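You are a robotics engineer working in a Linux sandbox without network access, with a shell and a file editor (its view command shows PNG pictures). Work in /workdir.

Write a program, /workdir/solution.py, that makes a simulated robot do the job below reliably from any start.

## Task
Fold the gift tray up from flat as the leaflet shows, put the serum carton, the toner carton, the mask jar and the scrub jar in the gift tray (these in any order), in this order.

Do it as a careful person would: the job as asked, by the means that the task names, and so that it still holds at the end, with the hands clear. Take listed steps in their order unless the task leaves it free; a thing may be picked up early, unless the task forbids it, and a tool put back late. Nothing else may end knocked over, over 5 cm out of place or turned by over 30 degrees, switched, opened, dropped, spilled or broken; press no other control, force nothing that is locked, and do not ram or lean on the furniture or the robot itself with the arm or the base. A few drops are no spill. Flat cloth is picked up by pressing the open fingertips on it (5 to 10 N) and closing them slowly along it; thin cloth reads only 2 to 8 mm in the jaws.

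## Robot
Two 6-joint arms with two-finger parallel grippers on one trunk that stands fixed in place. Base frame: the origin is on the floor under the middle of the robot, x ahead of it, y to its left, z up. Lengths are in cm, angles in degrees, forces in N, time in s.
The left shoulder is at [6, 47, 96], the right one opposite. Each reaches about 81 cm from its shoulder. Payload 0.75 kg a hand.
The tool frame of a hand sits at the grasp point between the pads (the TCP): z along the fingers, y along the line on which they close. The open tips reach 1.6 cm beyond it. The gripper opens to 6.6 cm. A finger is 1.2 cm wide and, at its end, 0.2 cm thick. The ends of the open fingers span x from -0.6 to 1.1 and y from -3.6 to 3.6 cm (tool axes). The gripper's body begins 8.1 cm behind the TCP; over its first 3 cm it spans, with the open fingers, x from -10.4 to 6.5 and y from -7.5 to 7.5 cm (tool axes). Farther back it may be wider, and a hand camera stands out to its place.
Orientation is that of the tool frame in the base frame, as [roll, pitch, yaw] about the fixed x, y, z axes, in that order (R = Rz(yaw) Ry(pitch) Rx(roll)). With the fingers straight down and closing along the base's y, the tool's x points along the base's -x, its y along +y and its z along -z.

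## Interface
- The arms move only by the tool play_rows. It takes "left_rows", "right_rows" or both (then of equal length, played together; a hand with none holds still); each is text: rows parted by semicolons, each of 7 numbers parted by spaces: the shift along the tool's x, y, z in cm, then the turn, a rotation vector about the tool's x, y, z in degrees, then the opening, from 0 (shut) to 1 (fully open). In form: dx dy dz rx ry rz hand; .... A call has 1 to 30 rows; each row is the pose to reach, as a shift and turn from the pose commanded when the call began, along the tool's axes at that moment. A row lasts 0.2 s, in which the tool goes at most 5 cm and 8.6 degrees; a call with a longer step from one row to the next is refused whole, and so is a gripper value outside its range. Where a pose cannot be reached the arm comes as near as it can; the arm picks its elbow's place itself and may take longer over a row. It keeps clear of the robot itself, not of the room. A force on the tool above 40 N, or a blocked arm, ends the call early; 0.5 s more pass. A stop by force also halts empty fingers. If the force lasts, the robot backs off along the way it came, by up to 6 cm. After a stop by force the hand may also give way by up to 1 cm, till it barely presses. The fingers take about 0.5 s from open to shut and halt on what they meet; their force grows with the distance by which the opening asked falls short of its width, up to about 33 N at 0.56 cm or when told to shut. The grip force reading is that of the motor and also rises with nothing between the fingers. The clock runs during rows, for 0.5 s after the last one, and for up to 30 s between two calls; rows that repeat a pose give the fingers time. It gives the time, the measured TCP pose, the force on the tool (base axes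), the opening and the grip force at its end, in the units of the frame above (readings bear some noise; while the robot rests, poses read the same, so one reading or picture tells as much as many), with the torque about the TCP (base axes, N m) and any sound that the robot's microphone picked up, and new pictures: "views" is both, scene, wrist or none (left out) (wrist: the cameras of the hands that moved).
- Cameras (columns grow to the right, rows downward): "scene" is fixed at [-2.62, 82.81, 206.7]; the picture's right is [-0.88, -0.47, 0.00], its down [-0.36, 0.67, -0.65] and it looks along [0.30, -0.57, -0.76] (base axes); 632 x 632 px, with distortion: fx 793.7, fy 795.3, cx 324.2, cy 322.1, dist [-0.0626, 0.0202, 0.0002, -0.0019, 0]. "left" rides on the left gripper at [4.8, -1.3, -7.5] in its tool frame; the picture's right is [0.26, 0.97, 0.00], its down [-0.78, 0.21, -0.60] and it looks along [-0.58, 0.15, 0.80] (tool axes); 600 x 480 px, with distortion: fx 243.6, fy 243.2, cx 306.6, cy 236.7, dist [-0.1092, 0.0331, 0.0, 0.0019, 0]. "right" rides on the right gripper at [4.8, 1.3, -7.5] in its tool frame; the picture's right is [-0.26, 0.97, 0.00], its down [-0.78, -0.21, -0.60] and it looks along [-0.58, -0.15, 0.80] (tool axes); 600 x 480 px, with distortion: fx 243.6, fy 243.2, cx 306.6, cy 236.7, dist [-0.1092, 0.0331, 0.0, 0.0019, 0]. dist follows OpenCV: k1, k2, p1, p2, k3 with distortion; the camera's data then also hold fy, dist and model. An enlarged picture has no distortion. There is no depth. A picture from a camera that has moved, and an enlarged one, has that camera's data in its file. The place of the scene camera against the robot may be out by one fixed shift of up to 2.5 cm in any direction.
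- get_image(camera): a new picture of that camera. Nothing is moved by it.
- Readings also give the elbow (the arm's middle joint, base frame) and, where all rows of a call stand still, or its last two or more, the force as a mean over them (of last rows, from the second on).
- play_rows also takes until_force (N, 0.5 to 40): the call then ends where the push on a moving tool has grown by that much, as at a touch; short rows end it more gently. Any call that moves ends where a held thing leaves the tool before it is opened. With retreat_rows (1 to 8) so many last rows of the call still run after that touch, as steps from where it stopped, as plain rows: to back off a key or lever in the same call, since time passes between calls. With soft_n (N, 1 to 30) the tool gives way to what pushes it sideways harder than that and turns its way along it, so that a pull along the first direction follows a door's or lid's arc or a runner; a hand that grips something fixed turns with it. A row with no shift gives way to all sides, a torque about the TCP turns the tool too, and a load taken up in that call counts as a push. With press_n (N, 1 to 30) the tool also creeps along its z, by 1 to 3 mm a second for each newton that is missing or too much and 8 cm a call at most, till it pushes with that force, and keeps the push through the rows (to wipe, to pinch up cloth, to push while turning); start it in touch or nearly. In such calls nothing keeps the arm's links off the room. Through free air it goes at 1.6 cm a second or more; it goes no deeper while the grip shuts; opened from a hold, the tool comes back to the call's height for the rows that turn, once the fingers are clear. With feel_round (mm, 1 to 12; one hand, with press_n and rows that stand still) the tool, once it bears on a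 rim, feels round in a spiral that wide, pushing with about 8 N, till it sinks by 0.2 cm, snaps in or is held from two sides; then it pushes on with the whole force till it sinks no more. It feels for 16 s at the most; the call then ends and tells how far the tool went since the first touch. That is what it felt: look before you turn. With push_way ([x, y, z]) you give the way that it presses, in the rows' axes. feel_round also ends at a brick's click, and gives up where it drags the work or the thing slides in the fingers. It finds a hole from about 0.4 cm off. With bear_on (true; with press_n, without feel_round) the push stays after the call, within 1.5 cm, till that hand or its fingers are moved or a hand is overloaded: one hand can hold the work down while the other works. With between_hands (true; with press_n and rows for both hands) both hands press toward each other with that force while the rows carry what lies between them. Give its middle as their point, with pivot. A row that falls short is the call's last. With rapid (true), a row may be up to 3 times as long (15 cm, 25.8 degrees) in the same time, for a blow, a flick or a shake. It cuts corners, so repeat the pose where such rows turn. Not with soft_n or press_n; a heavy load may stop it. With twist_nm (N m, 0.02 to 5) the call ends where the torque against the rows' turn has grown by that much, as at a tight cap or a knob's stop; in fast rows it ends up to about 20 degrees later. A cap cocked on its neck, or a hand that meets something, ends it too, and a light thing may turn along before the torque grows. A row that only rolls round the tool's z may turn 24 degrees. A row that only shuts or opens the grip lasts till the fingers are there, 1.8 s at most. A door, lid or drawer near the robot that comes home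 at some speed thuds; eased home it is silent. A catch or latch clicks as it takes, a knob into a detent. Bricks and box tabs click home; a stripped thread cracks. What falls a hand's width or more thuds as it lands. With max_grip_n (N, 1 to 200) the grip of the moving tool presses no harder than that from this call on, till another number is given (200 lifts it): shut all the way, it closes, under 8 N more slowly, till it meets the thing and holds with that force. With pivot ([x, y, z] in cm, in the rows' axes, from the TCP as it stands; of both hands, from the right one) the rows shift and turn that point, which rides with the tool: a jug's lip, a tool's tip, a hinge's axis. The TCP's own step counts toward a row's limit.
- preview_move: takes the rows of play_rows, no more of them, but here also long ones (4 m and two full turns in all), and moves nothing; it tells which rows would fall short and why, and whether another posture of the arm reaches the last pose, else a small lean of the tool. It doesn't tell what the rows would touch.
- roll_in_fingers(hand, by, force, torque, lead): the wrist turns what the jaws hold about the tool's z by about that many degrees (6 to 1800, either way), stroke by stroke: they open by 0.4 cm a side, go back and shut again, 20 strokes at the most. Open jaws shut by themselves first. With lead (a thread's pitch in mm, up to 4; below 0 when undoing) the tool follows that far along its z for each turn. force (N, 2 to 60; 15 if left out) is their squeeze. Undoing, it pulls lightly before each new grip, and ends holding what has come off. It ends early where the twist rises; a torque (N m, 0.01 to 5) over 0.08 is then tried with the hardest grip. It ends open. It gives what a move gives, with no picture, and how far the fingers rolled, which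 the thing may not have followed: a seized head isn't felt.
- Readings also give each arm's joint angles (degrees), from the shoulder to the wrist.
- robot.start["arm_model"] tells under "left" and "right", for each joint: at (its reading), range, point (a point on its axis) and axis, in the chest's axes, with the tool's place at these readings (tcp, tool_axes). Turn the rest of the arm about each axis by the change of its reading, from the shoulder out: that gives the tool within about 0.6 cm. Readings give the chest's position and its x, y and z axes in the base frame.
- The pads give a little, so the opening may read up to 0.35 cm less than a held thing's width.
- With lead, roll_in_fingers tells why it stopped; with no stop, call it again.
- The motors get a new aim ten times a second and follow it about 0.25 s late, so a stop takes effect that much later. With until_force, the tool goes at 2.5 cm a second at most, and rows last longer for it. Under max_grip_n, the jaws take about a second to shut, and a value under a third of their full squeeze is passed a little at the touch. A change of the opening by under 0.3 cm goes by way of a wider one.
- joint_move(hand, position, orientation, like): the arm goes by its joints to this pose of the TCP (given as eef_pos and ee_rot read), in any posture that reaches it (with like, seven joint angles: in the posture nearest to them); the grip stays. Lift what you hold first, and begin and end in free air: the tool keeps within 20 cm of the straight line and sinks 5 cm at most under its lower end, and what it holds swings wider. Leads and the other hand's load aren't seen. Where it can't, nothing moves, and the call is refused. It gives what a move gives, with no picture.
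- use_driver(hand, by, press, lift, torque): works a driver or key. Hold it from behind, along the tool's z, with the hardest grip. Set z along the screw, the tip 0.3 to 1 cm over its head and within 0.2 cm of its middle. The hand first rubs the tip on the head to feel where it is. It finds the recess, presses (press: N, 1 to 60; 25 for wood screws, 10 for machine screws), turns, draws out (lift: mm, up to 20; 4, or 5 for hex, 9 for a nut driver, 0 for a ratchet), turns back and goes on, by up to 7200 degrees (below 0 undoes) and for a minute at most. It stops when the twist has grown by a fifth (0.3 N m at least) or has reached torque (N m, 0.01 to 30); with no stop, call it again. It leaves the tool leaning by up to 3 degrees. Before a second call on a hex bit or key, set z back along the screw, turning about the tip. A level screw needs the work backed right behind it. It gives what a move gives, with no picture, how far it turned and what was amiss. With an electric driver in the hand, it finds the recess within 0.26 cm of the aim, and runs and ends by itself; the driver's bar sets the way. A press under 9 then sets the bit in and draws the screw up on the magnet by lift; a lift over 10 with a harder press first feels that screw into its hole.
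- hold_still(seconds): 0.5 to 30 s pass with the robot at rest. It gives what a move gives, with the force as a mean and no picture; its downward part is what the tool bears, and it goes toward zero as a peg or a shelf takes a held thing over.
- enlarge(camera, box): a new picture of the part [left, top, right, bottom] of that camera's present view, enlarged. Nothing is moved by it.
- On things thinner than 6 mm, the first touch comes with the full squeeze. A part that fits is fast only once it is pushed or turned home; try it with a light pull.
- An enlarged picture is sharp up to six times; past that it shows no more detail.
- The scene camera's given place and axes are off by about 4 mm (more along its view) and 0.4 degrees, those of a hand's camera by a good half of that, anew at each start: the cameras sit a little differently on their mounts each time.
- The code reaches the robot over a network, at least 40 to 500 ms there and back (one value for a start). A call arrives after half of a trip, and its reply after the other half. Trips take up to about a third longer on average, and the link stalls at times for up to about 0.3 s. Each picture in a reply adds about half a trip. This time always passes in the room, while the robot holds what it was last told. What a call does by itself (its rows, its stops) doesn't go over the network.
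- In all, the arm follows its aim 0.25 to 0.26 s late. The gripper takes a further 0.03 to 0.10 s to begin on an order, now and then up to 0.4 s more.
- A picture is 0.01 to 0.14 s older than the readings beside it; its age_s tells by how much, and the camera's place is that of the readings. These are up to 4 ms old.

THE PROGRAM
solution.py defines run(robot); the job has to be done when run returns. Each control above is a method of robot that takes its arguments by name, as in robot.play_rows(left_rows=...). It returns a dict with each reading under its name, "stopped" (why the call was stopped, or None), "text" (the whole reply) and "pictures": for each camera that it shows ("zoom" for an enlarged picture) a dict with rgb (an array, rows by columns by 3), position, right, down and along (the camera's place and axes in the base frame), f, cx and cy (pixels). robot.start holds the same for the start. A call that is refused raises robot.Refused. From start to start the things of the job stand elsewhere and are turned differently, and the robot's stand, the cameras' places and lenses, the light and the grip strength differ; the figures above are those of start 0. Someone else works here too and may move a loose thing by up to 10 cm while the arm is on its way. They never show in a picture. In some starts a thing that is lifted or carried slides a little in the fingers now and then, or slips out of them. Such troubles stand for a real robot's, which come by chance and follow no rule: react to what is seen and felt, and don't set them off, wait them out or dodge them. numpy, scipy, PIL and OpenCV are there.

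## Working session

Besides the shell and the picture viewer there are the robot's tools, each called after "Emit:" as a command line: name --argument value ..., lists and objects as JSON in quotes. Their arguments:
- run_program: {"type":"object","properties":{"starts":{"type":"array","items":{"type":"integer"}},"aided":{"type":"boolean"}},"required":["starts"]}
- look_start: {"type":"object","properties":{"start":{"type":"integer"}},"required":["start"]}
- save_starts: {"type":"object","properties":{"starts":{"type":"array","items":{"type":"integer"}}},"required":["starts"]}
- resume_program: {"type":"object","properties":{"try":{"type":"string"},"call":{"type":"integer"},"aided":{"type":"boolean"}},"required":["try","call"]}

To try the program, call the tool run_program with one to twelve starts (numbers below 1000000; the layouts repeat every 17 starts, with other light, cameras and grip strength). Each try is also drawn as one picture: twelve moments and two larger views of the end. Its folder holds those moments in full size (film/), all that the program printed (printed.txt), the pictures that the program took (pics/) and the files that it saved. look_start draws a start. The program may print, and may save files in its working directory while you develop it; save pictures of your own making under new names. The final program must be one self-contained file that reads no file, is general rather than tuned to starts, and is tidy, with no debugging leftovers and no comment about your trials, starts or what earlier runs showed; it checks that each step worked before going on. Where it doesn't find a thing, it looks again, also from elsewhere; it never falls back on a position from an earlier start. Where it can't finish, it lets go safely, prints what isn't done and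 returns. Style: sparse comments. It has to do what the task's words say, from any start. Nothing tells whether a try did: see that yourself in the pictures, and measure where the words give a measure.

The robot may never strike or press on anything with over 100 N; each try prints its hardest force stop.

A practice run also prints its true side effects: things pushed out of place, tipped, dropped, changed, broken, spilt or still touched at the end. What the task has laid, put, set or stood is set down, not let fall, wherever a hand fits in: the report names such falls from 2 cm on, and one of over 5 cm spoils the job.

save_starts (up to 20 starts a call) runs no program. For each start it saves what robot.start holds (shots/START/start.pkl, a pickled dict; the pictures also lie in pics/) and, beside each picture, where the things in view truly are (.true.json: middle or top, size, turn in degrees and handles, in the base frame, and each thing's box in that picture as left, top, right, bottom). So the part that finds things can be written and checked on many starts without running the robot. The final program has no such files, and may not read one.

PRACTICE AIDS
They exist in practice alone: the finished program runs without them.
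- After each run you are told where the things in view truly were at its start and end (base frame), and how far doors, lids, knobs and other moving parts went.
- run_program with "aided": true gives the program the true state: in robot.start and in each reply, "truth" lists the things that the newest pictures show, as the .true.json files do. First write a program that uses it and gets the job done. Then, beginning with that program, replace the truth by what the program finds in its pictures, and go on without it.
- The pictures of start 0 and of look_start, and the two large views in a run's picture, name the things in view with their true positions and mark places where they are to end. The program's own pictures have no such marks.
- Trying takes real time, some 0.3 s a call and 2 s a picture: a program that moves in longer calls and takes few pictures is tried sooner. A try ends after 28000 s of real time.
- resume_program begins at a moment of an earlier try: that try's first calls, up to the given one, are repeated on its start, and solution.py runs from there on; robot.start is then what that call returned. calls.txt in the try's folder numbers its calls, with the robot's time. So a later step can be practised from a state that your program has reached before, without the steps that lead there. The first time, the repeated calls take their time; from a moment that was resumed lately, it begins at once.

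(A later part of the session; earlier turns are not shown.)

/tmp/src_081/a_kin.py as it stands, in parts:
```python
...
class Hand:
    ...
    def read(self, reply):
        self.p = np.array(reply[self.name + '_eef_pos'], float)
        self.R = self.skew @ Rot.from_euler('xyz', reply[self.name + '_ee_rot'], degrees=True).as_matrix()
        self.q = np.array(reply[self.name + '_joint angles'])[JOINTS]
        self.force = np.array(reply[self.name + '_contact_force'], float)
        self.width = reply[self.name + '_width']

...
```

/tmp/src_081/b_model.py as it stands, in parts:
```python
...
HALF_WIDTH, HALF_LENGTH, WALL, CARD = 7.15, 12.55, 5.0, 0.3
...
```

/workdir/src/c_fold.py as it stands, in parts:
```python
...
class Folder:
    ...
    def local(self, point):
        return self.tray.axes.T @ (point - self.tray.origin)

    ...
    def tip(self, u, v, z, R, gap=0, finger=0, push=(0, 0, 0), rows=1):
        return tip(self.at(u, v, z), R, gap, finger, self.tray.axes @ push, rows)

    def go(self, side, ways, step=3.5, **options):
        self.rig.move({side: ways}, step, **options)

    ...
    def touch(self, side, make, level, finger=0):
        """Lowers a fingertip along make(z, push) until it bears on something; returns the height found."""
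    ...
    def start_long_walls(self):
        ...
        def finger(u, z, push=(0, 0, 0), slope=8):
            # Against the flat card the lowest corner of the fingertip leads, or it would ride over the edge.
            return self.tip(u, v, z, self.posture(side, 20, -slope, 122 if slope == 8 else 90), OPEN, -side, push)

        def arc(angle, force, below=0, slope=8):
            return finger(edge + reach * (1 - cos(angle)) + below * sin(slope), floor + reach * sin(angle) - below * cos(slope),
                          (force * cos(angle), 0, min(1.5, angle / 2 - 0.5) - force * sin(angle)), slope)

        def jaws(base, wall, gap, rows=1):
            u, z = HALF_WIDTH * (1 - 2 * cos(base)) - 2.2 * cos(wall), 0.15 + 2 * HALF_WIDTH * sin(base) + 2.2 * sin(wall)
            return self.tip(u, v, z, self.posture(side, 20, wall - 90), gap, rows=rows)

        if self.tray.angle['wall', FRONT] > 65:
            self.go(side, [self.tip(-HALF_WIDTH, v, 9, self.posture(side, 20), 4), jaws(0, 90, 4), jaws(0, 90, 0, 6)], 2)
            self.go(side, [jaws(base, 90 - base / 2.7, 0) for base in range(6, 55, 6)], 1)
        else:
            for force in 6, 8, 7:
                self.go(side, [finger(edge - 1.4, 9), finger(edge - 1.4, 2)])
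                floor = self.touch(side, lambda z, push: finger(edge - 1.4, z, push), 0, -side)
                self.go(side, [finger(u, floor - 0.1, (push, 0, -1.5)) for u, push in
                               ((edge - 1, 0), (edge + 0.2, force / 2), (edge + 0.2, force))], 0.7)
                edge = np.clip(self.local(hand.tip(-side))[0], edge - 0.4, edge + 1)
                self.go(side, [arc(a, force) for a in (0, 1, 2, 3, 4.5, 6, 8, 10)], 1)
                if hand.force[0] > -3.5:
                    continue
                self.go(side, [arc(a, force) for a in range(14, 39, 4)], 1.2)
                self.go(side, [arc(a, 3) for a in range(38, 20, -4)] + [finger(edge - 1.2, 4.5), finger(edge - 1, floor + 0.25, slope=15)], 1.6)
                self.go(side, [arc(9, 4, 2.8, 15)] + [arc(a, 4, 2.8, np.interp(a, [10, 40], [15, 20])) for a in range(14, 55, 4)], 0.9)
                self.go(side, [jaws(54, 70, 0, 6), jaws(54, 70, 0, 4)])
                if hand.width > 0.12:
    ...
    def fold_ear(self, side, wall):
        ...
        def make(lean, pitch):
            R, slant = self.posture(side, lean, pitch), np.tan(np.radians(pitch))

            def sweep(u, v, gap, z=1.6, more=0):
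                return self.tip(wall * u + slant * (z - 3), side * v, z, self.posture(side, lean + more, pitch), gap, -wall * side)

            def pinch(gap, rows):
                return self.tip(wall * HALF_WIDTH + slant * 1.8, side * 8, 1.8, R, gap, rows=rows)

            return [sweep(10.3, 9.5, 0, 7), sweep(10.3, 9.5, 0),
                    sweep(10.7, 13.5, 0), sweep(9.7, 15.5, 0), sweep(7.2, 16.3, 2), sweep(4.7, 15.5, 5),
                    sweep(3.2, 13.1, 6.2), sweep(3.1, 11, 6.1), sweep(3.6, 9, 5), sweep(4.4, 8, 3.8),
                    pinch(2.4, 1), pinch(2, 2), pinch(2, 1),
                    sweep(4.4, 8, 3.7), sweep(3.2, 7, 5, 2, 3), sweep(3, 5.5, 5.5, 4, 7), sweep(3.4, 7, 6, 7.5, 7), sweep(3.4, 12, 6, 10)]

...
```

```bash
cd /workdir; W=200 ./lg 085_start135 . | grep -v SPOT | head -90
```

```text
CAL True [43.5 -9.4 74.7 0.5] [0 -0.1 -0.1 0.6 0.5 -0 ] [1.1 -0.3 -0.4 -0 0 -0.3] [-1.9 -0.4 -0.1 -0 -0 -0.4] T43.8,-9.3,1
CAL True [43.7 -9.4 74.7 0.5] [0 -0.1 -0.1 0.8 0.4 -0.1] [1 -0.8 -0.2 -0 -0 -0.2] [-2.4 -0.1 0.1 -0 0 -0.5] T43.8,-9.3,1
LOOK v1 t=15 [43.7 -9.4 74.7 0.5] w=0.006 | T43.8,-9.3,1
STEP draw the blank near 1
[21] pull l [8.4 21.1 2 ] w0.00 e[-0 0.1 0 ] o0.0 F[1 -1 1.] T43.8,-9.3,1
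[21] pull r [8.6 -21 2.1] w0.00 e[0.2 -0 0.1] o0.0 F[1 0 2.] T43.8,-9.3,1
[22] touch l [8.2 21.2 0.2] w0.00 e[-0.2 0.2 0.4] o0.0 F[-12 11 16.] T43.8,-9.3,1
[23] touch r [8.4 -21.1 0.3] w0.00 e[-0 -0.1 0.5] o0.0 F[-10 -4 17.] T43.8,-9.3,1
[24] pull l [2.7 21.6 0.3] w0.00 e[0.5 0.6 0 ] o0.0 F[7 -2 -1.] T38.8,-9.3,-1
[24] pull r [2.2 -21.3 0.4] w0.00 e[0.4 -0.3 0.1] o0.0 F[6 0 0.] T38.8,-9.3,-1
[25] pull l [3.1 20.9 7.9] w0.00 e[0 -0.1 -0.1] o0.0 F[-1 -0 -2.] T38.7,-9.3,-1
[25] pull r [2.8 -20.9 7.9] w0.00 e[-0 0.1 -0.1] o0.0 F[-0 0 -4.] T38.7,-9.3,-1
CAL True [38.5 -9.4 74.7 -0.6] [0 -0.1 -0.1 0.8 0.5 -0.1] [0.9 -0.8 -0.3 -0 0 -0.2] [-2.3 -0.1 0.2 -0 0 -0.5] T38.7,-9.3,-1
LOOK v2 t=39 [38.5 -9.4 74.7 -0.6] w=0.006 | T38.7,-9.3,-1
STEP raise the front wall 1
[34] hold r [10.3 6 2.4] w0.00 e[-0.2 -0 -0.1] o0.0 F[-6 -6 2.] T38.7,-9.3,-1
[35] touch r [10.4 6.1 0.8] w0.00 e[-0.1 0.1 0.7] o0.0 F[-7 -8 14.] T38.8,-9.2,0
[36] hold r [10.3 6 0.2] w0.00 e[-0.2 0.1 0.1] o0.5 F[-3 3 22.] T38.8,-9.2,0
[37] start_long_walls l [-13.6 9.8 2.1][-8.1 6.8 4 ] w6.54 e[-0 -0.2 0.1] o0.0 F[0 -0 2.] T38.8,-9.2,0
[38] touch l [-13.8 10.1 -0.5][-8.4 7.1 1.3] w6.54 e[-0.3 0.1 -0.4] o0.0 F[0 0 2.] T38.8,-9.2,0
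[39] touch l [-13.8 10.2 -1 ][-8.4 7.1 0.8] w6.54 e[-0.3 0.2 -0.3] o0.0 F[0 -1 2.] T38.8,-9.2,0
[40] touch l [-13.9 10.2 -1.4][-8.4 7.2 0.4] w6.53 e[-0.4 0.2 -0.3] o0.0 F[-2 4 5.] T38.8,-9.2,0
[41] touch l [-13.7 10.1 -1.5][-8.3 7 0.4] w6.55 e[-0.2 0 0.2] o0.0 F[-4 9 12.] T38.8,-9.2,0
[42] start_long_walls l [-13.3 9.8 -1.5][-7.9 6.5 0.4] w6.60 e[-1.4 -0.3 0.1] o0.0 F[-19 12 12.] T38.8,-9.2,0
[43] start_long_walls l [-9.3 10.8 2.1][-3.9 7.8 4.3] w6.55 e[2.8 0.8 0.4] o0.0 F[-1 -0 -4.] T38.9,-9.2,-1
[44] start_long_walls l [-13.9 9.9 2.2][-8.4 7 4.1] w6.55 e[0 -0 0.2] o0.0 F[0 -2 2.] T38.9,-9.2,-1
[45] touch l [-14.1 10.5 -0.6][-8.6 7.4 1.3] w6.55 e[-0.2 0.4 -0.4] o0.0 F[0 2 2.] T38.9,-9.2,-1
[46] touch l [-14.1 10.6 -1.2][-8.7 7.5 0.6] w6.55 e[-0.2 0.5 -0.5] o0.0 F[-1 3 2.] T38.9,-9.2,-1
[47] touch l [-14.1 10.4 -1.4][-8.6 7.4 0.4] w6.54 e[-0.2 0.4 -0.2] o0.0 F[-2 6 7.] T38.9,-9.2,-1
[48] touch l [-14 10.3 -1.5][-8.6 7.3 0.4] w6.50 e[-0.1 0.3 0.2] o0.0 F[-6 14 15.] T38.9,-9.2,-1
[49] start_long_walls l [-13.3 9.8 -1.5][-8 6.4 0.5] w6.59 e[-1.1 -0.4 0.1] o0.0 F[-19 8 10.] T38.9,-9.2,-1
[50] start_long_walls l [-8.5 11.3 2.2][-3.2 8.2 4.5] w6.57 e[3.9 1.2 0.5] o0.0 F[2 0 -3.] T38.9,-9.3,-1
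[51] start_long_walls l [-14.4 9.9 2.1][-8.8 6.9 4 ] w6.57 e[-0 -0 0.1] o0.0 F[0 -1 2.] T38.9,-9.3,-1
[52] touch l [-14.6 10.3 -0.6][-9.1 7.2 1.2] w6.57 e[-0.3 0.3 -0.5] o0.0 F[-1 1 2.] T38.9,-9.3,-1
[53] touch l [-14.7 10.4 -1.2][-9.2 7.3 0.6] w6.57 e[-0.3 0.3 -0.5] o0.0 F[-1 2 2.] T38.9,-9.3,-1
[54] touch l [-14.6 10.3 -1.4][-9.1 7.2 0.4] w6.56 e[-0.2 0.2 -0.3] o0.0 F[-2 4 6.] T38.9,-9.3,-1
[55] touch l [-14.5 10.2 -1.5][-9.1 7.2 0.4] w6.52 e[-0.2 0.2 0.2] o0.0 F[-5 13 13.] T38.9,-9.3,-1
[56] start_long_walls l [-13.3 9.9 -1.5][-8 6.6 0.5] w6.58 e[-0.7 -0.3 0.1] o0.0 F[-16 9 8.] T38.9,-9.3,-1
[57] start_long_walls l [-9.5 11 2.1][-4.1 8 4.4] w6.56 e[3.4 1 0.3] o0.0 F[1 -0 -3.] T38.9,-9.3,-1
!! the front edge of the blank does not come up
[58] back_off l [-12.6 10.2 10.3][-7.1 7.2 12.2] w6.56 e[0.4 0.2 -0.1] o0.0 F[0 0 -3.] T38.9,-9.3,-1
[59] back_off r [10.2 5.7 11.2][10.2 6.8 11.9] w1.27 e[-0.2 0.2 -0 ] o0.5 F[1 0 -3.] T38.9,-9.3,-1
LOOK v3 t=85 [38.7 -9.5 74.7 -1.1] w=0.006 fw=16 rfe=-4 lfe=-4 | T38.9,-9.3,-1
STEP raise the front wall 2
[64] hold r [10.2 5.8 2.2] w0.00 e[-0.3 -0.2 -0.3] o0.5 F[-6 -4 2.] T38.9,-9.3,-1
[65] touch r [10.4 5.9 0.3] w0.00 e[-0 -0.1 0.2] o0.5 F[-10 -9 11.] T39.0,-9.2,-1
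[66] hold r [10.4 5.9 0.2] w0.00 e[-0.1 -0 0.1] o0.5 F[-4 1 26.] T39.0,-9.2,-1
[67] start_long_walls l [-13.7 10 1.9][-8.2 7 3.9] w6.56 e[-0.2 -0 -0.1] o0.0 F[1 -1 3.] T39.0,-9.2,-1
[68] touch l [-14 10.3 -0.6][-8.5 7.2 1.2] w6.56 e[-0.4 0.3 -0.4] o0.0 F[-0 -0 2.] T39.0,-9.2,-1
[69] touch l [-14 10.4 -1.2][-8.5 7.3 0.6] w6.56 e[-0.5 0.3 -0.6] o0.0 F[-2 2 2.] T39.0,-9.3,-1
[70] touch l [-13.9 10.3 -1.4][-8.4 7.2 0.4] w6.55 e[-0.4 0.2 -0.3] o0.0 F[-2 4 5.] T39.0,-9.3,-1
[71] touch l [-13.8 10 -1.5][-8.3 7 0.4] w6.53 e[-0.3 0 0.2] o0.0 F[-4 7 10.] T39.0,-9.3,-1
[72] start_long_walls l [-13.6 9.8 -1.5][-8.2 6.5 0.4] w6.61 e[-1.7 -0.3 0.1] o0.0 F[-23 17 17.] T39.0,-9.3,-1
[73] start_long_walls l [-9 10.9 2.2][-3.6 8 4.5] w6.56 e[3.1 0.9 0.5] o0.0 F[-0 0 -3.] T39.0,-9.3,-1
[74] start_long_walls l [-14.2 10 2.1][-8.6 7 4.1] w6.56 e[-0.2 0 0.1] o0.0 F[-0 -1 2.] T39.0,-9.3,-1
[75] touch l [-14.4 10.6 -0.6][-8.9 7.5 1.2] w6.56 e[-0.4 0.5 -0.5] o0.0 F[-1 3 1.] T39.0,-9.3,-1
[76] touch l [-14.4 10.5 -1.2][-8.9 7.4 0.6] w6.56 e[-0.4 0.5 -0.6] o0.0 F[-1 2 2.] T39.0,-9.3,-1
[77] touch l [-14.3 10.5 -1.4][-8.9 7.4 0.4] w6.53 e[-0.4 0.5 -0.3] o0.0 F[-3 9 9.] T39.0,-9.3,-1
[78] start_long_walls l [-13.6 9.9 -1.5][-8.3 6.5 0.5] w6.59 e[-1.4 -0.2 0 ] o0.0 F[-22 13 10.] T39.0,-9.3,-1
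[79] start_long_walls l [-8.4 11.3 2.3][-3.1 8.3 4.6] w6.55 e[4 1.2 0.5] o0.0 F[-0 0 -2.] T39.1,-9.3,-1
[80] start_long_walls l [-14.2 10.1 2 ][-8.7 7.1 3.9] w6.55 e[0.2 0.1 -0 ] o0.0 F[0 -1 2.] T39.1,-9.3,-1
[81] touch l [-14.4 10.3 -0.7][-8.9 7.3 1.2] w6.55 e[-0.1 0.3 -0.5] o0.0 F[-0 0 3.] T39.1,-9.3,-1
[82] touch l [-14.4 10.4 -1.2][-8.9 7.3 0.7] w6.55 e[-0.1 0.3 -0.5] o0.0 F[-1 -0 2.] T39.1,-9.3,-1
[83] touch l [-14.4 10.4 -1.4][-9 7.4 0.4] w6.54 e[-0.1 0.4 -0.3] o0.0 F[-2 7 7.] T39.1,-9.3,-1
[84] touch l [-14.4 10.3 -1.5][-8.9 7.2 0.4] w6.51 e[-0 0.2 0.2] o0.0 F[-5 10 12.] T39.1,-9.3,-1
[85] start_long_walls l [-13.6 9.8 -1.5][-8.2 6.5 0.5] w6.60 e[-0.9 -0.3 0.1] o0.0 F[-18 11 12.] T39.1,-9.3,-1
[86] start_long_walls l [-9.6 11 2.1][-4.2 8 4.4] w6.54 e[3.3 0.9 0.4] o0.0 F[0 1 -3.] T39.1,-9.3,-1
!! the front edge of the blank does not come up
[87] back_off l [-12.7 10.2 10.3][-7.2 7.2 12.2] w6.54 e[0.4 0.2 -0 ] o0.0 F[-0 -0 -3.] T39.1,-9.3,-1
[88] back_off r [10.2 5.7 11.2][10.2 6.8 11.8] w1.32 e[-0.3 0.2 -0.1] o0.5 F[0 0 -4.] T39.1,-9.3,-1
LOOK v4 t=130 [38.9 -9.4 74.7 -1 ] w=0.006 fw=19 rfe=-4 lfe=-5 | T39.1,-9.3,-1
STEP raise the front wall 3
[93] hold r [10.2 5.8 2.3] w0.00 e[-0.2 -0.2 -0.2] o0.5 F[-4 -3 2.] T39.1,-9.3,-1
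[94] touch r [10.3 5.8 0.3] w0.00 e[-0.1 -0.2 0.2] o0.5 F[-9 -9 12.] T39.1,-9.3,-1
[95] hold r [10.3 5.8 0.2] w0.00 e[-0.2 -0.1 0.1] o0.5 F[-4 0 27.] T39.1,-9.2,-1
[96] start_long_walls l [-13.7 9.9 2.1][-8.2 6.9 3.9] w6.54 e[-0.1 -0.1 0 ] o0.0 F[0 -0 3.] T39.1,-9.2,-1
[97] touch l [-13.7 10.3 -0.6][-8.3 7.2 1.3] w6.54 e[-0.2 0.3 -0.4] o0.0 F[0 -1 3.] T39.1,-9.2,-1
[98] touch l [-13.8 10.4 -1.2][-8.3 7.4 0.6] w6.54 e[-0.3 0.4 -0.6] o0.0 F[-0 1 2.] T39.1,-9.2,-1
[99] touch l [-13.8 10.4 -1.4][-8.3 7.4 0.4] w6.53 e[-0.3 0.4 -0.3] o0.0 F[-2 5 5.] T39.1,-9.3,-1
[100] touch l [-13.8 10.4 -1.4][-8.3 7.3 0.4] w6.51 e[-0.2 0.3 0.2] o0.0 F[-5 13 15.] T39.1,-9.3,-1
 >> stopped in row 4 (left hand): the force on the tool passed its limit at 40 N (the readings are from after the stop); the commanded pose is now the measured one
[101] start_long_walls l [-13.8 10.2 -1.4][-8.2 7 0.4] w6.61 e[0 -0 0.] o0.0 F[-2 5 6.] T39.2,-9.3,-1
!! stopped in row 4 (left hand): the force on the tool passed its limit at 40 N (the readings are from after the stop); the commanded pose is now the measured one
[102] back_off r [10.3 5.3 10.8][10.1 6.5 11.4] w1.31 e[-0.1 0 -0.4] o0.5 F[0 -1 -4.] T39.1,-9.3,-1
[103] back_off l [-13.7 10.3 10.2][-8.2 7.2 12 ] w6.54 e[0.1 0.2 -0.2] o0.0 F[-1 -0 -3.] T39.1,-9.3,-1
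LOOK v5 t=159 [38.9 -9.4 74.7 -1 ] w=0.006 fw=18 rfe=-6 lfe=-5 | T39.1,-9.3,-1
STEP raise the front wall 4
[111] hold r [10.3 5.8 2.3] w0.02 e[-0.1 -0.2 -0.2] o0.5 F[-7 -4 2.] T39.1,-9.3,-1
[112] touch r [10.5 5.7 0.3] w0.02 e[0 -0.3 0.2] o0.5 F[-10 -10 12.] T39.2,-9.3,-1
[113] hold r [10.4 5.7 0.2] w0.02 e[-0.1 -0.2 0.1] o0.5 F[0 4 23.] T39.2,-9.3,-1
```

```bash
cd /workdir; W=220 ./lg 085_start134 'STEP|LOOK|!!|stopped' | head -70
```

```text
LOOK v1 t=14 [45.7 6.9 74.7 -1.4] w=0.006 | T46.1,6.9,-1
STEP clear the toner carton away 1
LOOK v4 t=64 [45.7 6.9 74.7 -1.4] w=0.006 | T46.1,6.9,-1
STEP draw the blank near 1
LOOK v5 t=81 [39.4 6.8 74.7 -1 ] w=0.006 | T39.8,6.9,-1
STEP raise the front wall 1
LOOK v6 t=123 [39.4 6.8 74.7 0.5] w=0.006 fw=45 bw=20 | bw=20 fw=43 T39.9,6.8,1
STEP raise the front wall 2
LOOK v7 t=151 [39.5 6.8 74.7 0.5] w=0.007 bw=21 | bw=20 T40.0,6.8,1
STEP raise the back wall 1
LOOK v8 t=185 [38.7 6.9 74.7 3.8] w=0.008 | T39.2,6.9,4
STEP fold in the right front ear 1
LOOK v9 t=209 [39.5 7.9 74.7 10.2] w=0.008 fw=73 rfe=98 lfe=-25 | fw=71 lfe=-24 T40.0,8.0,11
STEP slide the tray back 1
LOOK v10 t=226 [39.1 7 74.7 1.5] w=0.007 fw=74 rfe=98 lfe=-26 | fw=72 lfe=-26 T39.6,7.0,2
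STEP fold in the right back ear 1
LOOK v11 t=250 [39.2 7.2 74.7 -1.2] w=0.008 fw=79 bw=86 rfe=100 | bw=84 fw=72 T39.6,7.2,-1
STEP fold in the left front ear 1
 >> stopped in row 11 (left hand): the force on the tool passed its limit at 59 N (the readings are from after the stop); the commanded pose is now the measured one
!! stopped in row 11 (left hand): the force on the tool passed its limit at 59 N (the readings are from after the stop); the commanded pose is now the measured one
LOOK v12 t=272 [38.4 7.1 74.7 -2 ] w=0.008 fw=75 bw=86 lfe=-7 | bw=84 fw=73 lfe=-7 T38.9,7.1,-2
STEP fold in the left front ear 2
LOOK v13 t=297 [38.8 6.8 74.7 -4.1] w=0.008 fw=73 bw=86 | bw=84 fw=71 rfe=82 T39.3,6.8,-4
STEP fold in the left back ear 1
LOOK v14 t=321 [38.7 6.7 74.7 -3.7] w=0.009 fw=73 bw=85 lfe=75 lbe=65 | bw=83 fw=71 rfe=82 T39.2,6.7,-3
STEP fold in the left back ear 2
LOOK v15 t=345 [38.7 6.6 74.7 -3.3] w=0.008 fw=73 bw=85 | bw=82 fw=71 rfe=82 T39.2,6.7,-3
STEP close the right end 1
LOOK v16 t=371 [38.5 6.6 74.7 -4.3] w=0.008 lfe=62 | rfe=82 T39.0,6.6,-4
LOOK v17 t=394 [36 7.5 74.7 5.3] w=0.009 row=17 | rbe=83 rfe=82 row=16 T36.4,7.5,6
STEP close the right end 2
LOOK v18 t=435 [35.9 7.5 74.7 5.1] w=0.026 row=49 rwt=48 riw=5 | fw=87 row=49 rwt=52 T36.1,7.4,5
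 >> stopped in row 11 (right hand): the held thing left the tool; the commanded pose is now the measured one
 >> stopped in row 3 (right hand): the held thing left the tool; the commanded pose is now the measured one
LOOK v19 t=469 [35.7 7.3 74.7 4.1] w=0.011 row=90 rwt=88 riw=92 | bw=87 fw=87 riw=97 row=90 rwt=82 T36.2,7.4,5
STEP seat the right tabs 1
LOOK v20 t=479 [35.7 7.3 74.7 4.1] w=0.011 row=90 rwt=88 riw=92 | bw=87 fw=87 riw=86 row=89 rwt=93 T36.2,7.4,4
STEP close the left end 1
LOOK v21 t=500 [35.8 8.3 74.7 5.5] w=0.012 row=90 rwt=88 riw=92 low=20 | bw=87 low=20 riw=86 row=90 rwt=93 T36.3,8.3,6
STEP close the left end 2
LOOK v22 t=541 [35.9 8.2 74.7 5.6] w=0.022 row=89 rwt=88 riw=92 low=48 lwt=48 liw=5 | low=86 lwt=50 riw=86 row=90 rwt=93 T36.3,8.3,6
 >> stopped in row 11 (left hand): the held thing left the tool; the commanded pose is now the measured one
 >> stopped in row 3 (left hand): the held thing left the tool; the commanded pose is now the measured one
LOOK v23 t=575 [35.9 8.3 74.7 5.8] w=0.015 row=90 rwt=88 riw=92 low=91 lwt=88 liw=92 | liw=98 low=90 lwt=81 riw=86 row=90 rwt=93 T36.3,8.3,6
STEP seat the left tabs 1
LOOK v24 t=585 [35.9 8.3 74.7 6 ] w=0.015 row=90 rwt=88 riw=92 low=91 lwt=88 liw=92 | liw=86 low=90 lwt=93 riw=86 row=90 rwt=93 T36.3,8.3,6
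STEP put the scrub jar in the tray 1
LOOK v26 t=614 [35.9 8.2 74.7 6 ] w=0.016 row=90 rwt=88 riw=92 low=91 lwt=88 liw=92 | liw=86 low=90 lwt=93 riw=86 row=90 rwt=93 T36.3,8.3,6
STEP put the mask jar in the tray 1
LOOK v28 t=643 [35.9 8.3 74.7 6 ] w=0.016 row=90 rwt=88 riw=92 low=91 lwt=88 liw=92 | liw=86 low=90 lwt=93 riw=86 row=90 rwt=93 T36.3,8.3,6
STEP put the toner carton in the tray 1
LOOK v30 t=673 [35.9 8.3 74.7 6 ] w=0.019 row=90 rwt=88 riw=92 low=91 lwt=88 liw=92 | liw=86 low=90 lwt=93 riw=86 row=90 rwt=93 T36.3,8.3,6
STEP put the serum carton in the tray 1
LOOK v32 t=707 [35.9 8.5 74.7 6.2] w=0.022 row=90 rwt=88 riw=92 low=91 lwt=88 liw=92 | liw=86 low=90 lwt=93 riw=86 row=90 rwt=93 T36.3,8.5,7
!! The tray is folded and packed.
```

```bash
cd /workdir; awk "/LOOK v8 /{f=1} /LOOK v13 /{f=0} f" runs/085_start134/log.txt > runs/tmp/log.txt; W=220 ./lg tmp . ; grep CAL runs/085_start134/log.txt
```

```text
LOOK v8 t=185 [38.7 6.9 74.7 3.8] w=0.008 | T39.2,6.9,4
STEP fold in the right front ear 1
[109] fold_ear r [-10.4 -9.5 6.9] w0.00 e[-0.1 -0 -0.1] o0.6 F[1 -0 1.] T39.2,6.9,4
[110] hold l [-4.5 7.8 2.7] w0.00 e[0.1 0.1 0.2] o-0.1 F[0 -2 2.] T39.2,6.9,4
[111] touch l [-5.6 7.8 0.5] w0.00 e[0.5 0.2 0.4] o-0.1 F[0 4 16.] fw=78 T39.0,6.9,4
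[112] hold l [-5.8 7.9 0.3] w0.00 e[0.3 0.2 0.1] o0.1 F[3 1 18.] fw=78 rfe=-29 T38.9,6.9,4
[113] fold_ear r [-10.5 -9.6 1.5] w0.00 e[-0.2 -0.1 -0.1] o0.6 F[1 0 2.] fw=78 rfe=-29 T38.9,6.9,4
[114] fold_ear r [-6.6 -13.6 2.4][-11.4 -13.8 2.5] w4.80 e[-1.9 1.6 0.9] o0.6 F[-15 -7 16.] fw=83 T40.5,8.2,13
[115] fold_ear r [-3.4 -8.5 1.7][-7.4 -8.4 1.6] w3.97 e[0.9 -0.4 0 ] o0.6 F[-1 -5 3.] fw=75 rfe=172 T40.4,8.3,13
[116] fold_ear r [-4.8 -8.4 2.1][-6.8 -8.4 2 ] w1.99 e[1.3 -0.3 0.3] o0.6 F[9 5 -2.] fw=62 lfe=-24 rfe=172 T40.0,8.0,11
[117] fold_ear r [-3.5 -12 9.9][-9.4 -12 9.8] w5.89 e[-0 -0 -0.2] o0.6 F[4 4 -2.] fw=71 lfe=-24 T40.0,8.0,11
[118] let_go l [-5.5 8 8.9] w0.00 e[-0 -0 -0.1] o0.1 F[-2 0 -3.] fw=71 lfe=-24 T40.0,8.0,11
LOOK v9 t=209 [39.5 7.9 74.7 10.2] w=0.008 fw=73 rfe=98 lfe=-25 | fw=71 lfe=-24 T40.0,8.0,11
STEP slide the tray back 1
[124] drag l [5 0 8.9][9 0 8.9] w3.94 e[-0.1 -0 -0.1] o0.1 F[-6 7 -0.] fw=71 lfe=-24 T40.0,8.0,11
[126] drag l [5.2 -2 8.8][8.1 -2.5 8.8] w2.97 e[-0.2 0 -0.2] o0.1 F[-0 -0 -3.] fw=72 lfe=-24 T39.6,7.0,2
LOOK v10 t=226 [39.1 7 74.7 1.5] w=0.007 fw=74 rfe=98 lfe=-26 | fw=72 lfe=-26 T39.6,7.0,2
STEP fold in the right back ear 1
[131] fold_ear r [10.2 -9.7 6.9] w0.00 e[-0.1 -0.1 -0.1] o0.6 F[-8 -6 1.] fw=72 lfe=-26 T39.6,7.0,2
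[132] hold l [4.7 7.6 2.5] w0.02 e[0.1 -0.1 0 ] o0.1 F[-0 1 1.] fw=72 lfe=-26 T39.6,7.0,2
[133] touch l [5.7 7.7 0.2] w0.02 e[-0.4 -0 0.1] o0.1 F[-10 6 10.] bw=83 fw=72 lfe=-26 T39.7,7.0,2
[134] hold l [6 7.9 0.3] w0.02 e[-0.1 0.1 0.1] o-0.0 F[-7 4 19.] bw=83 fw=72 lfe=-26 T40.0,7.1,1
[135] fold_ear r [10.7 -9.8 1.9] w0.00 e[0.4 -0.3 0.3] o0.6 F[1 1 4.] bw=83 fw=72 lfe=-26 T40.0,7.1,1
[136] fold_ear r [9.8 -15.8 1.5][4.8 -15.7 1.5] w4.94 e[0.1 -0.2 -0.1] o0.6 F[6 4 -2.] bw=83 fw=72 lfe=-26 rbe=60 T39.9,7.1,1
[137] fold_ear r [8.4 -8.4 1.4][4.5 -8.4 1.4] w3.93 e[0.2 -0.4 -0.2] o0.6 F[-6 -7 2.] bw=83 fw=72 lfe=-26 rbe=141 T39.8,7.1,0
[138] fold_ear r [8.1 -8.2 1.7][6.1 -8.2 1.7] w2.00 e[-0 -0.2 -0.1] o0.6 F[-7 -8 3.] bw=84 fw=72 lfe=-26 rbe=160 T39.6,7.2,-1
[139] fold_ear r [9.2 -12 9.8][3.3 -12 9.9] w5.92 e[-0.1 0 -0.1] o0.6 F[6 7 -2.] bw=84 fw=72 lfe=-26 T39.6,7.2,-1
[140] let_go l [5.9 7.8 9 ] w0.02 e[-0.1 -0 -0 ] o-0.0 F[-0 0 -3.] bw=84 fw=72 lfe=-26 T39.6,7.2,-1
LOOK v11 t=250 [39.2 7.2 74.7 -1.2] w=0.008 fw=79 bw=86 rfe=100 | bw=84 fw=72 T39.6,7.2,-1
STEP fold in the left front ear 1
[145] fold_ear l [-10.1 9.6 7.3] w0.01 e[0.2 0.1 0.3] o-0.0 F[1 0 3.] bw=84 fw=77 T39.6,7.2,-1
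[146] hold r [-4.7 -7.5 2.5] w0.02 e[-0.1 0.2 -0 ] o0.6 F[-0 1 2.] bw=84 fw=77 T39.6,7.2,-1
[147] touch r [-5.5 -8 0.2] w0.02 e[0.6 -0.3 0.1] o0.6 F[2 -1 8.] bw=84 fw=72 lfe=-29 T39.5,7.3,0
[148] hold r [-5.6 -8.1 0.3] w0.02 e[0.4 -0.3 0 ] o0.5 F[2 1 16.] bw=84 fw=71 lfe=-25 T39.3,7.3,1
[149] fold_ear l [-10.8 8.9 2.3] w0.01 e[-0.5 -0.6 0.7] o-0.0 F[-6 0 13.] bw=84 fw=71 lfe=-24 T39.2,7.3,1
 >> stopped in row 11 (left hand): the force on the tool passed its limit at 59 N (the readings are from after the stop); the commanded pose is now the measured one
[150] fold_ear l [-13 13.5 2.2][-11.6 13.4 2.1] w1.40 e[0 -0 -0.] o-0.0 F[-0 1 2.] bw=84 fw=73 lfe=-18 T39.3,7.3,0
!! stopped in row 11 (left hand): the force on the tool passed its limit at 59 N (the readings are from after the stop); the commanded pose is now the measured one
[151] back_off l [-13.8 13.4 11.2][-11.1 13.2 11.1] w2.70 e[-0.1 -0.2 -0 ] o-0.0 F[-0 1 -4.] bw=84 fw=75 lfe=-6 T39.2,7.2,0
[152] back_off r [-5 -8.1 10.8][-6.3 -8.2 10.8] w1.29 e[-0.1 -0.1 -0.4] o0.5 F[0 1 -3.] bw=84 fw=73 lfe=-7 T38.9,7.1,-2
LOOK v12 t=272 [38.4 7.1 74.7 -2 ] w=0.008 fw=75 bw=86 lfe=-7 | bw=84 fw=73 lfe=-7 T38.9,7.1,-2
STEP fold in the left front ear 2
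[160] fold_ear l [-10.2 9.5 7.1] w0.00 e[0.1 -0 0.1] o-0.0 F[-1 -1 2.] bw=84 fw=73 lfe=-7 T38.9,7.1,-2
[161] hold r [-4.8 -7.7 2.7] w0.00 e[-0.2 0 0.2] o0.5 F[0 1 2.] bw=84 fw=73 lfe=-7 T38.9,7.1,-2
[162] touch r [-5.7 -8.1 0.3] w0.00 e[0.4 -0.4 0.2] o0.5 F[0 -4 12.] bw=84 fw=68 lfe=-7 rfe=82 T38.9,7.1,-2
[163] hold r [-5.7 -8.1 0.3] w0.00 e[0.3 -0.4 0.1] o0.5 F[2 1 15.] bw=84 fw=68 lfe=-7 rfe=82 T38.9,7.1,-2
[164] fold_ear l [-10.5 9.3 1.9] w0.00 e[-0.2 -0.1 0.3] o-0.0 F[-1 0 5.] bw=84 fw=68 lfe=-7 rfe=82 T38.9,7.1,-2
[165] fold_ear l [-9.7 15.4 1.6][-4.8 15.4 1.6] w4.91 e[-0 -0.1 0 ] o-0.0 F[-3 4 2.] bw=84 fw=68 lfe=61 rfe=82 T38.9,7.1,-2
[166] fold_ear l [-8.3 8 1.7][-4.3 8 1.7] w4.00 e[0 -0 0.1] o-0.0 F[-3 3 3.] bw=84 fw=69 lfe=150 rfe=82 T39.2,6.8,-3
[167] fold_ear l [-8.2 7.9 1.7][-6.1 7.9 1.7] w2.05 e[-0 -0.1 -0.1] o-0.0 F[2 -3 -3.] bw=84 fw=69 lfe=171 rfe=82 T39.3,6.8,-4
[168] fold_ear l [-9.3 11.9 10.1][-3.4 11.9 10.1] w5.94 e[0 -0.1 0.1] o-0.0 F[3 -4 -2.] bw=84 fw=69 rfe=82 T39.3,6.8,-4
[169] let_go r [-5.7 -8.2 9 ] w0.00 e[0 -0.1 -0 ] o0.5 F[-1 1 -3.] bw=84 fw=71 rfe=82 T39.3,6.8,-4
CAL True [45.7  6.9 74.7 -1.3] [-0.1 -0.  -0.   0.2 -0.4 -0.2] [-0.8  1.  -1.5 -0.   0.1 -0.3] [-2.8 -0.1  2.1 -0.  -0.  -0.4]  T46.1,6.9,-1
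CAL True [45.7  6.9 74.7 -1.4] [-0.1 -0.  -0.   0.2 -0.3 -0.2] [-1.1  0.9 -1.5  0.   0.1 -0.2] [-2.7 -0.4  1.9 -0.  -0.1 -0.5]  T46.1,6.9,-1
CAL True [39.3  6.9 74.7 -1. ] [-0.1 -0.  -0.   0.1 -0.3 -0.3] [-1.   1.2 -1.4 -0.   0.1 -0.2] [-2.6 -0.6  2.1 -0.  -0.1 -0.5]  T39.8,6.9,-1
```

```bash
cd /workdir; ls runs/085_start134/ runs/085_start134/film; ls runs/085_start134/pics | grep png | sed -n 25,50p; sed -n 145,152p runs/085_start134/calls.txt | cut -c1-200
```

```text
runs/085_start134/:
calls.txt
film
film.png
log.txt
pics
printed.txt
solution.py
v001.pkl
v002.pkl
v003.pkl
v004.pkl
v005.pkl
v006.pkl
v007.pkl
v008.pkl
v009.pkl
v010.pkl
v011.pkl
v012.pkl
v013.pkl
v014.pkl
v015.pkl
v016.pkl
v017.pkl
v018.pkl
v019.pkl
v020.pkl
v021.pkl
v022.pkl
v023.pkl
v024.pkl
v025.pkl
v026.pkl
v027.pkl
v028.pkl
v029.pkl
v030.pkl
v031.pkl
v032.pkl

runs/085_start134/film:
00_0s.png
01_28s.png
02_70s.png
03_94s.png
04_123s.png
05_176s.png
06_223s.png
07_309s.png
08_385s.png
09_479s.png
10_665s.png
11_708s.png
039_right.png
051_zoom.png
053_left.png
054_right.png
063_zoom.png
064_left.png
065_right.png
068_zoom.png
069_left.png
070_right.png
093_zoom.png
094_left.png
095_right.png
111_zoom.png
112_left.png
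113_right.png
130_zoom.png
131_left.png
133_right.png
147_zoom.png
148_left.png
149_right.png
156_zoom.png
157_left.png
158_right.png
172_zoom.png
145 253.2 s play_rows
146 255.2 s play_rows
147 256.8 s play_rows
148 258.0 s play_rows
149 258.9 s play_rows
150 261.6 s play_rows
151 264.5 s play_rows
152 267.5 s play_rows
```

```bash
cd /workdir; cd runs/085_start134; ../../mont 600 3 pics/156_zoom.png pics/157_left.png pics/158_right.png film/06_223s.png film/07_309s.png film/05_176s.png
```

```text
(no output)
```

View /tmp/m.png

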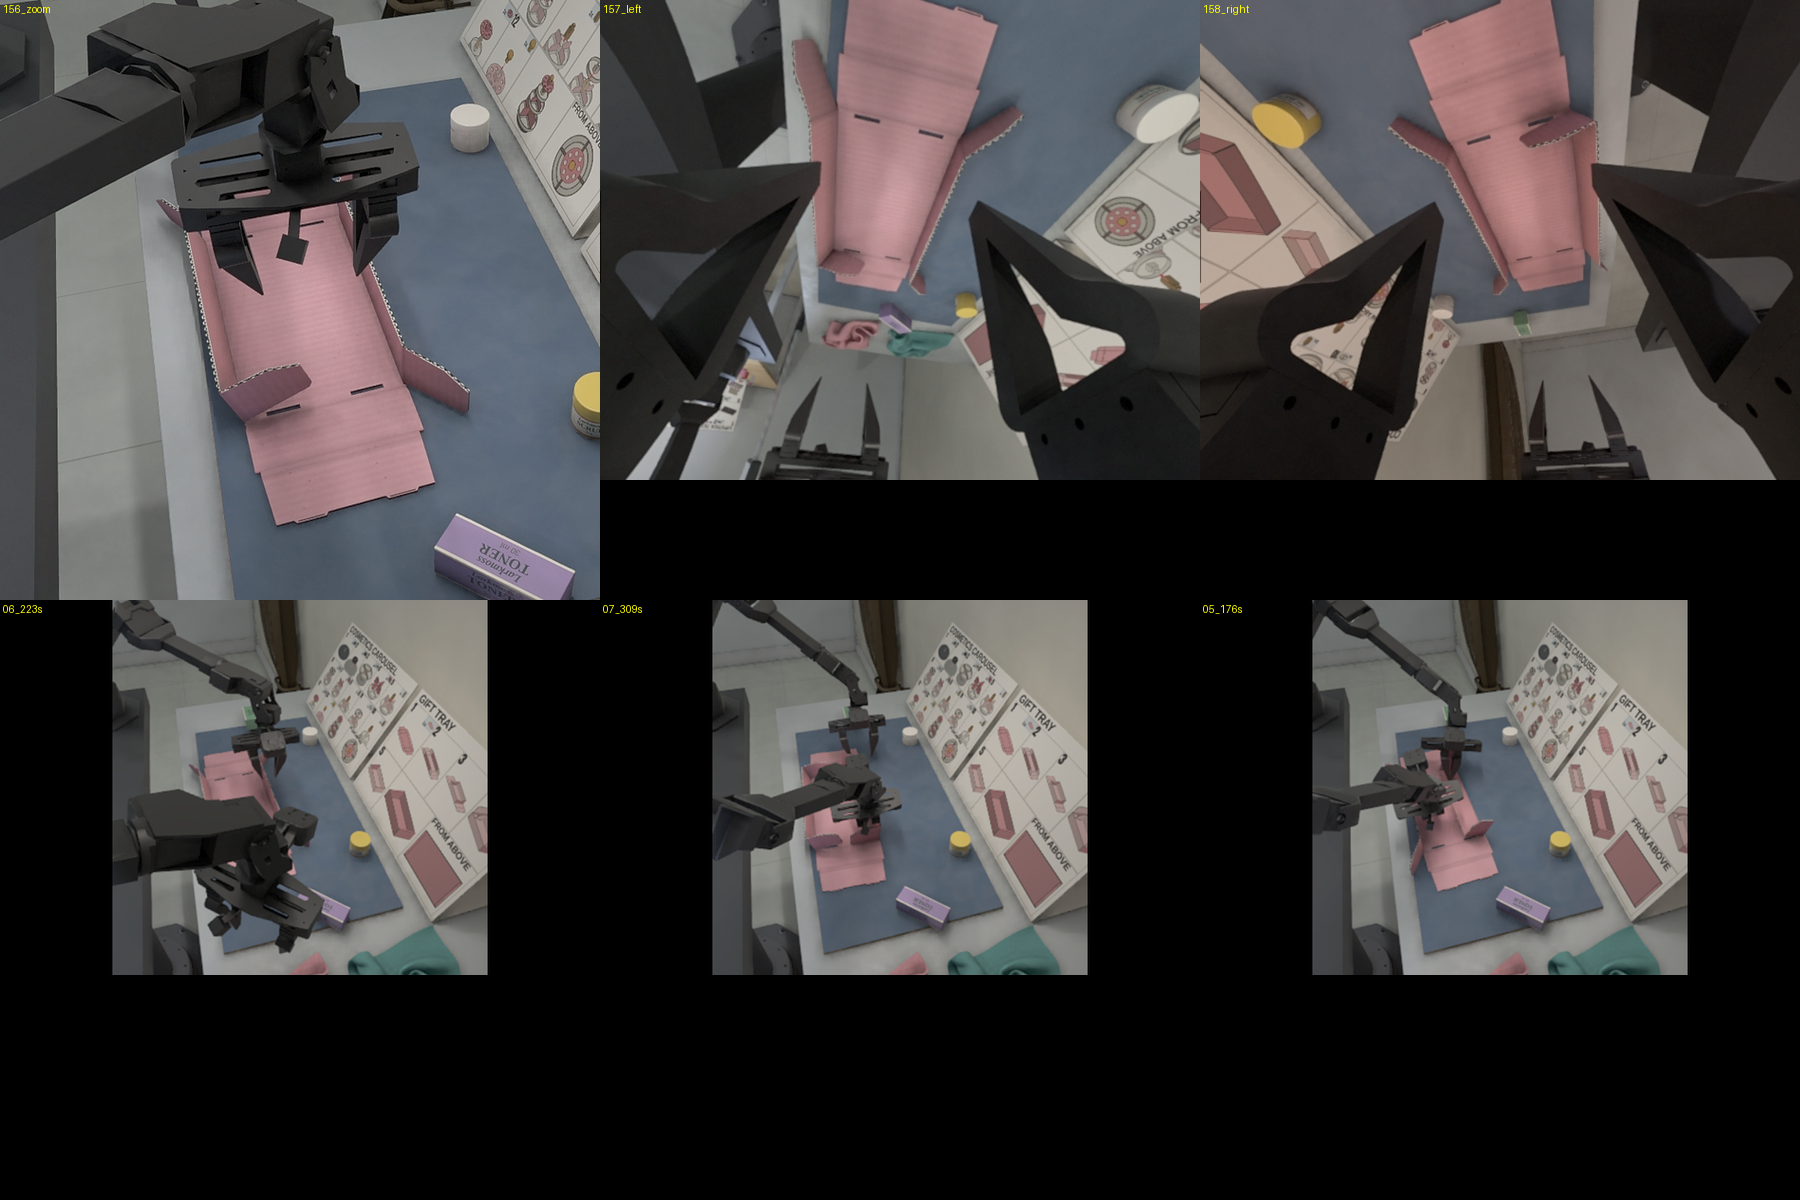

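```bash
cd /workdir; python3 - <<'E'
p='src/c_fold.py'; s=open(p).read()
old=s[s.index("            for force in 6, 8, 7:"):s.index("                edge = np.clip(self.local(hand.tip(-side))[0]")]
new='''            card = feel(-4.5, CARD)
            for force in 6, 8, 7:
                # Where the blank overhangs the board, the finger must not sink beside the table's edge.
                floor = max(feel(edge - 1.4, card - CARD), card - 0.55)
                self.go(side, [finger(u, floor - 0.1, (push, 0, -1.5)) for u, push in
                               ((edge - 1.4, 0), (edge - 1, 0), (edge + 0.2, force / 2), (edge + 0.2, force))], 0.7)
'''
s=s.replace(old,new)
s=s.replace('''        def arc(angle, force, below=0, slope=8):''','''        def feel(u, level):
            self.go(side, [finger(self.local(hand.tip(-side))[0], 8), finger(u, 8), finger(u, 2)])
            return self.touch(side, lambda z, push: finger(u, z, push), level, -side)

        def arc(angle, force, below=0, slope=8):''')
s=s.replace("finger(self.local(hand.tip(-side))[0], 8), finger(u, 8), finger(u, 2)])","finger(u, 9), finger(u, 2)])")
s=s.replace("            card = feel(-4.5, CARD)\n","            card = feel(-4.5, CARD)\n            self.go(side, [finger(-4.5, 4)])\n")
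s=s.replace('''[sweep(10.3, 9.5, 0, 7), sweep(10.3, 9.5, 0),
                    sweep(10.7, 13.5, 0), sweep(9.7, 15.5, 0),''','''[sweep(11.2, 9.5, 0, 7), sweep(11.2, 9.5, 0),
                    sweep(11.2, 13.5, 0), sweep(9.9, 15.5, 0),''')
open(p,'w').write(s)
E
./mk3 dev/dbg.py; sed -n '/def start_long_walls/,/def plow/p' src/c_fold.py | sed -n 8,45p
```

```text
        hand, v, edge, reach = self.rig.hands[side], v + 3 * side, -HALF_WIDTH - WALL, HALF_WIDTH * 2 + WALL

        def finger(u, z, push=(0, 0, 0), slope=8):
            # Against the flat card the lowest corner of the fingertip leads, or it would ride over the edge.
            return self.tip(u, v, z, self.posture(side, 20, -slope, 122 if slope == 8 else 90), OPEN, -side, push)

        def feel(u, level):
            self.go(side, [finger(u, 9), finger(u, 2)])
            return self.touch(side, lambda z, push: finger(u, z, push), level, -side)

        def arc(angle, force, below=0, slope=8):
            return finger(edge + reach * (1 - cos(angle)) + below * sin(slope), floor + reach * sin(angle) - below * cos(slope),
                          (force * cos(angle), 0, min(1.5, angle / 2 - 0.5) - force * sin(angle)), slope)

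        def jaws(base, wall, gap, rows=1):
            u, z = HALF_WIDTH * (1 - 2 * cos(base)) - 2.2 * cos(wall), 0.15 + 2 * HALF_WIDTH * sin(base) + 2.2 * sin(wall)
            return self.tip(u, v, z, self.posture(side, 20, wall - 90), gap, rows=rows)

        if self.tray.angle['wall', FRONT] > 65:
            self.go(side, [self.tip(-HALF_WIDTH, v, 9, self.posture(side, 20), 4), jaws(0, 90, 4), jaws(0, 90, 0, 6)], 2)
            self.go(side, [jaws(base, 90 - base / 2.7, 0) for base in range(6, 55, 6)], 1)
        else:
            card = feel(-4.5, CARD)
            self.go(side, [finger(-4.5, 4)])
            for force in 6, 8, 7:
                # Where the blank overhangs the board, the finger must not sink beside the table's edge.
                floor = max(feel(edge - 1.4, card - CARD), card - 0.55)
                self.go(side, [finger(u, floor - 0.1, (push, 0, -1.5)) for u, push in
                               ((edge - 1.4, 0), (edge - 1, 0), (edge + 0.2, force / 2), (edge + 0.2, force))], 0.7)
                edge = np.clip(self.local(hand.tip(-side))[0], edge - 0.4, edge + 1)
                self.go(side, [arc(a, force) for a in (0, 1, 2, 3, 4.5, 6, 8, 10)], 1)
                if hand.force[0] > -3.5:
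                    continue
                self.go(side, [arc(a, force) for a in range(14, 39, 4)], 1.2)
                self.go(side, [arc(a, 3) for a in range(38, 20, -4)] + [finger(edge - 1.2, 4.5), finger(edge - 1, floor + 0.25, slope=15)], 1.6)
                self.go(side, [arc(9, 4, 2.8, 15)] + [arc(a, 4, 2.8, np.interp(a, [10, 40], [15, 20])) for a in range(14, 55, 4)], 0.9)
                self.go(side, [jaws(54, 70, 0, 6), jaws(54, 70, 0, 4)])
                if hand.width > 0.12:
```

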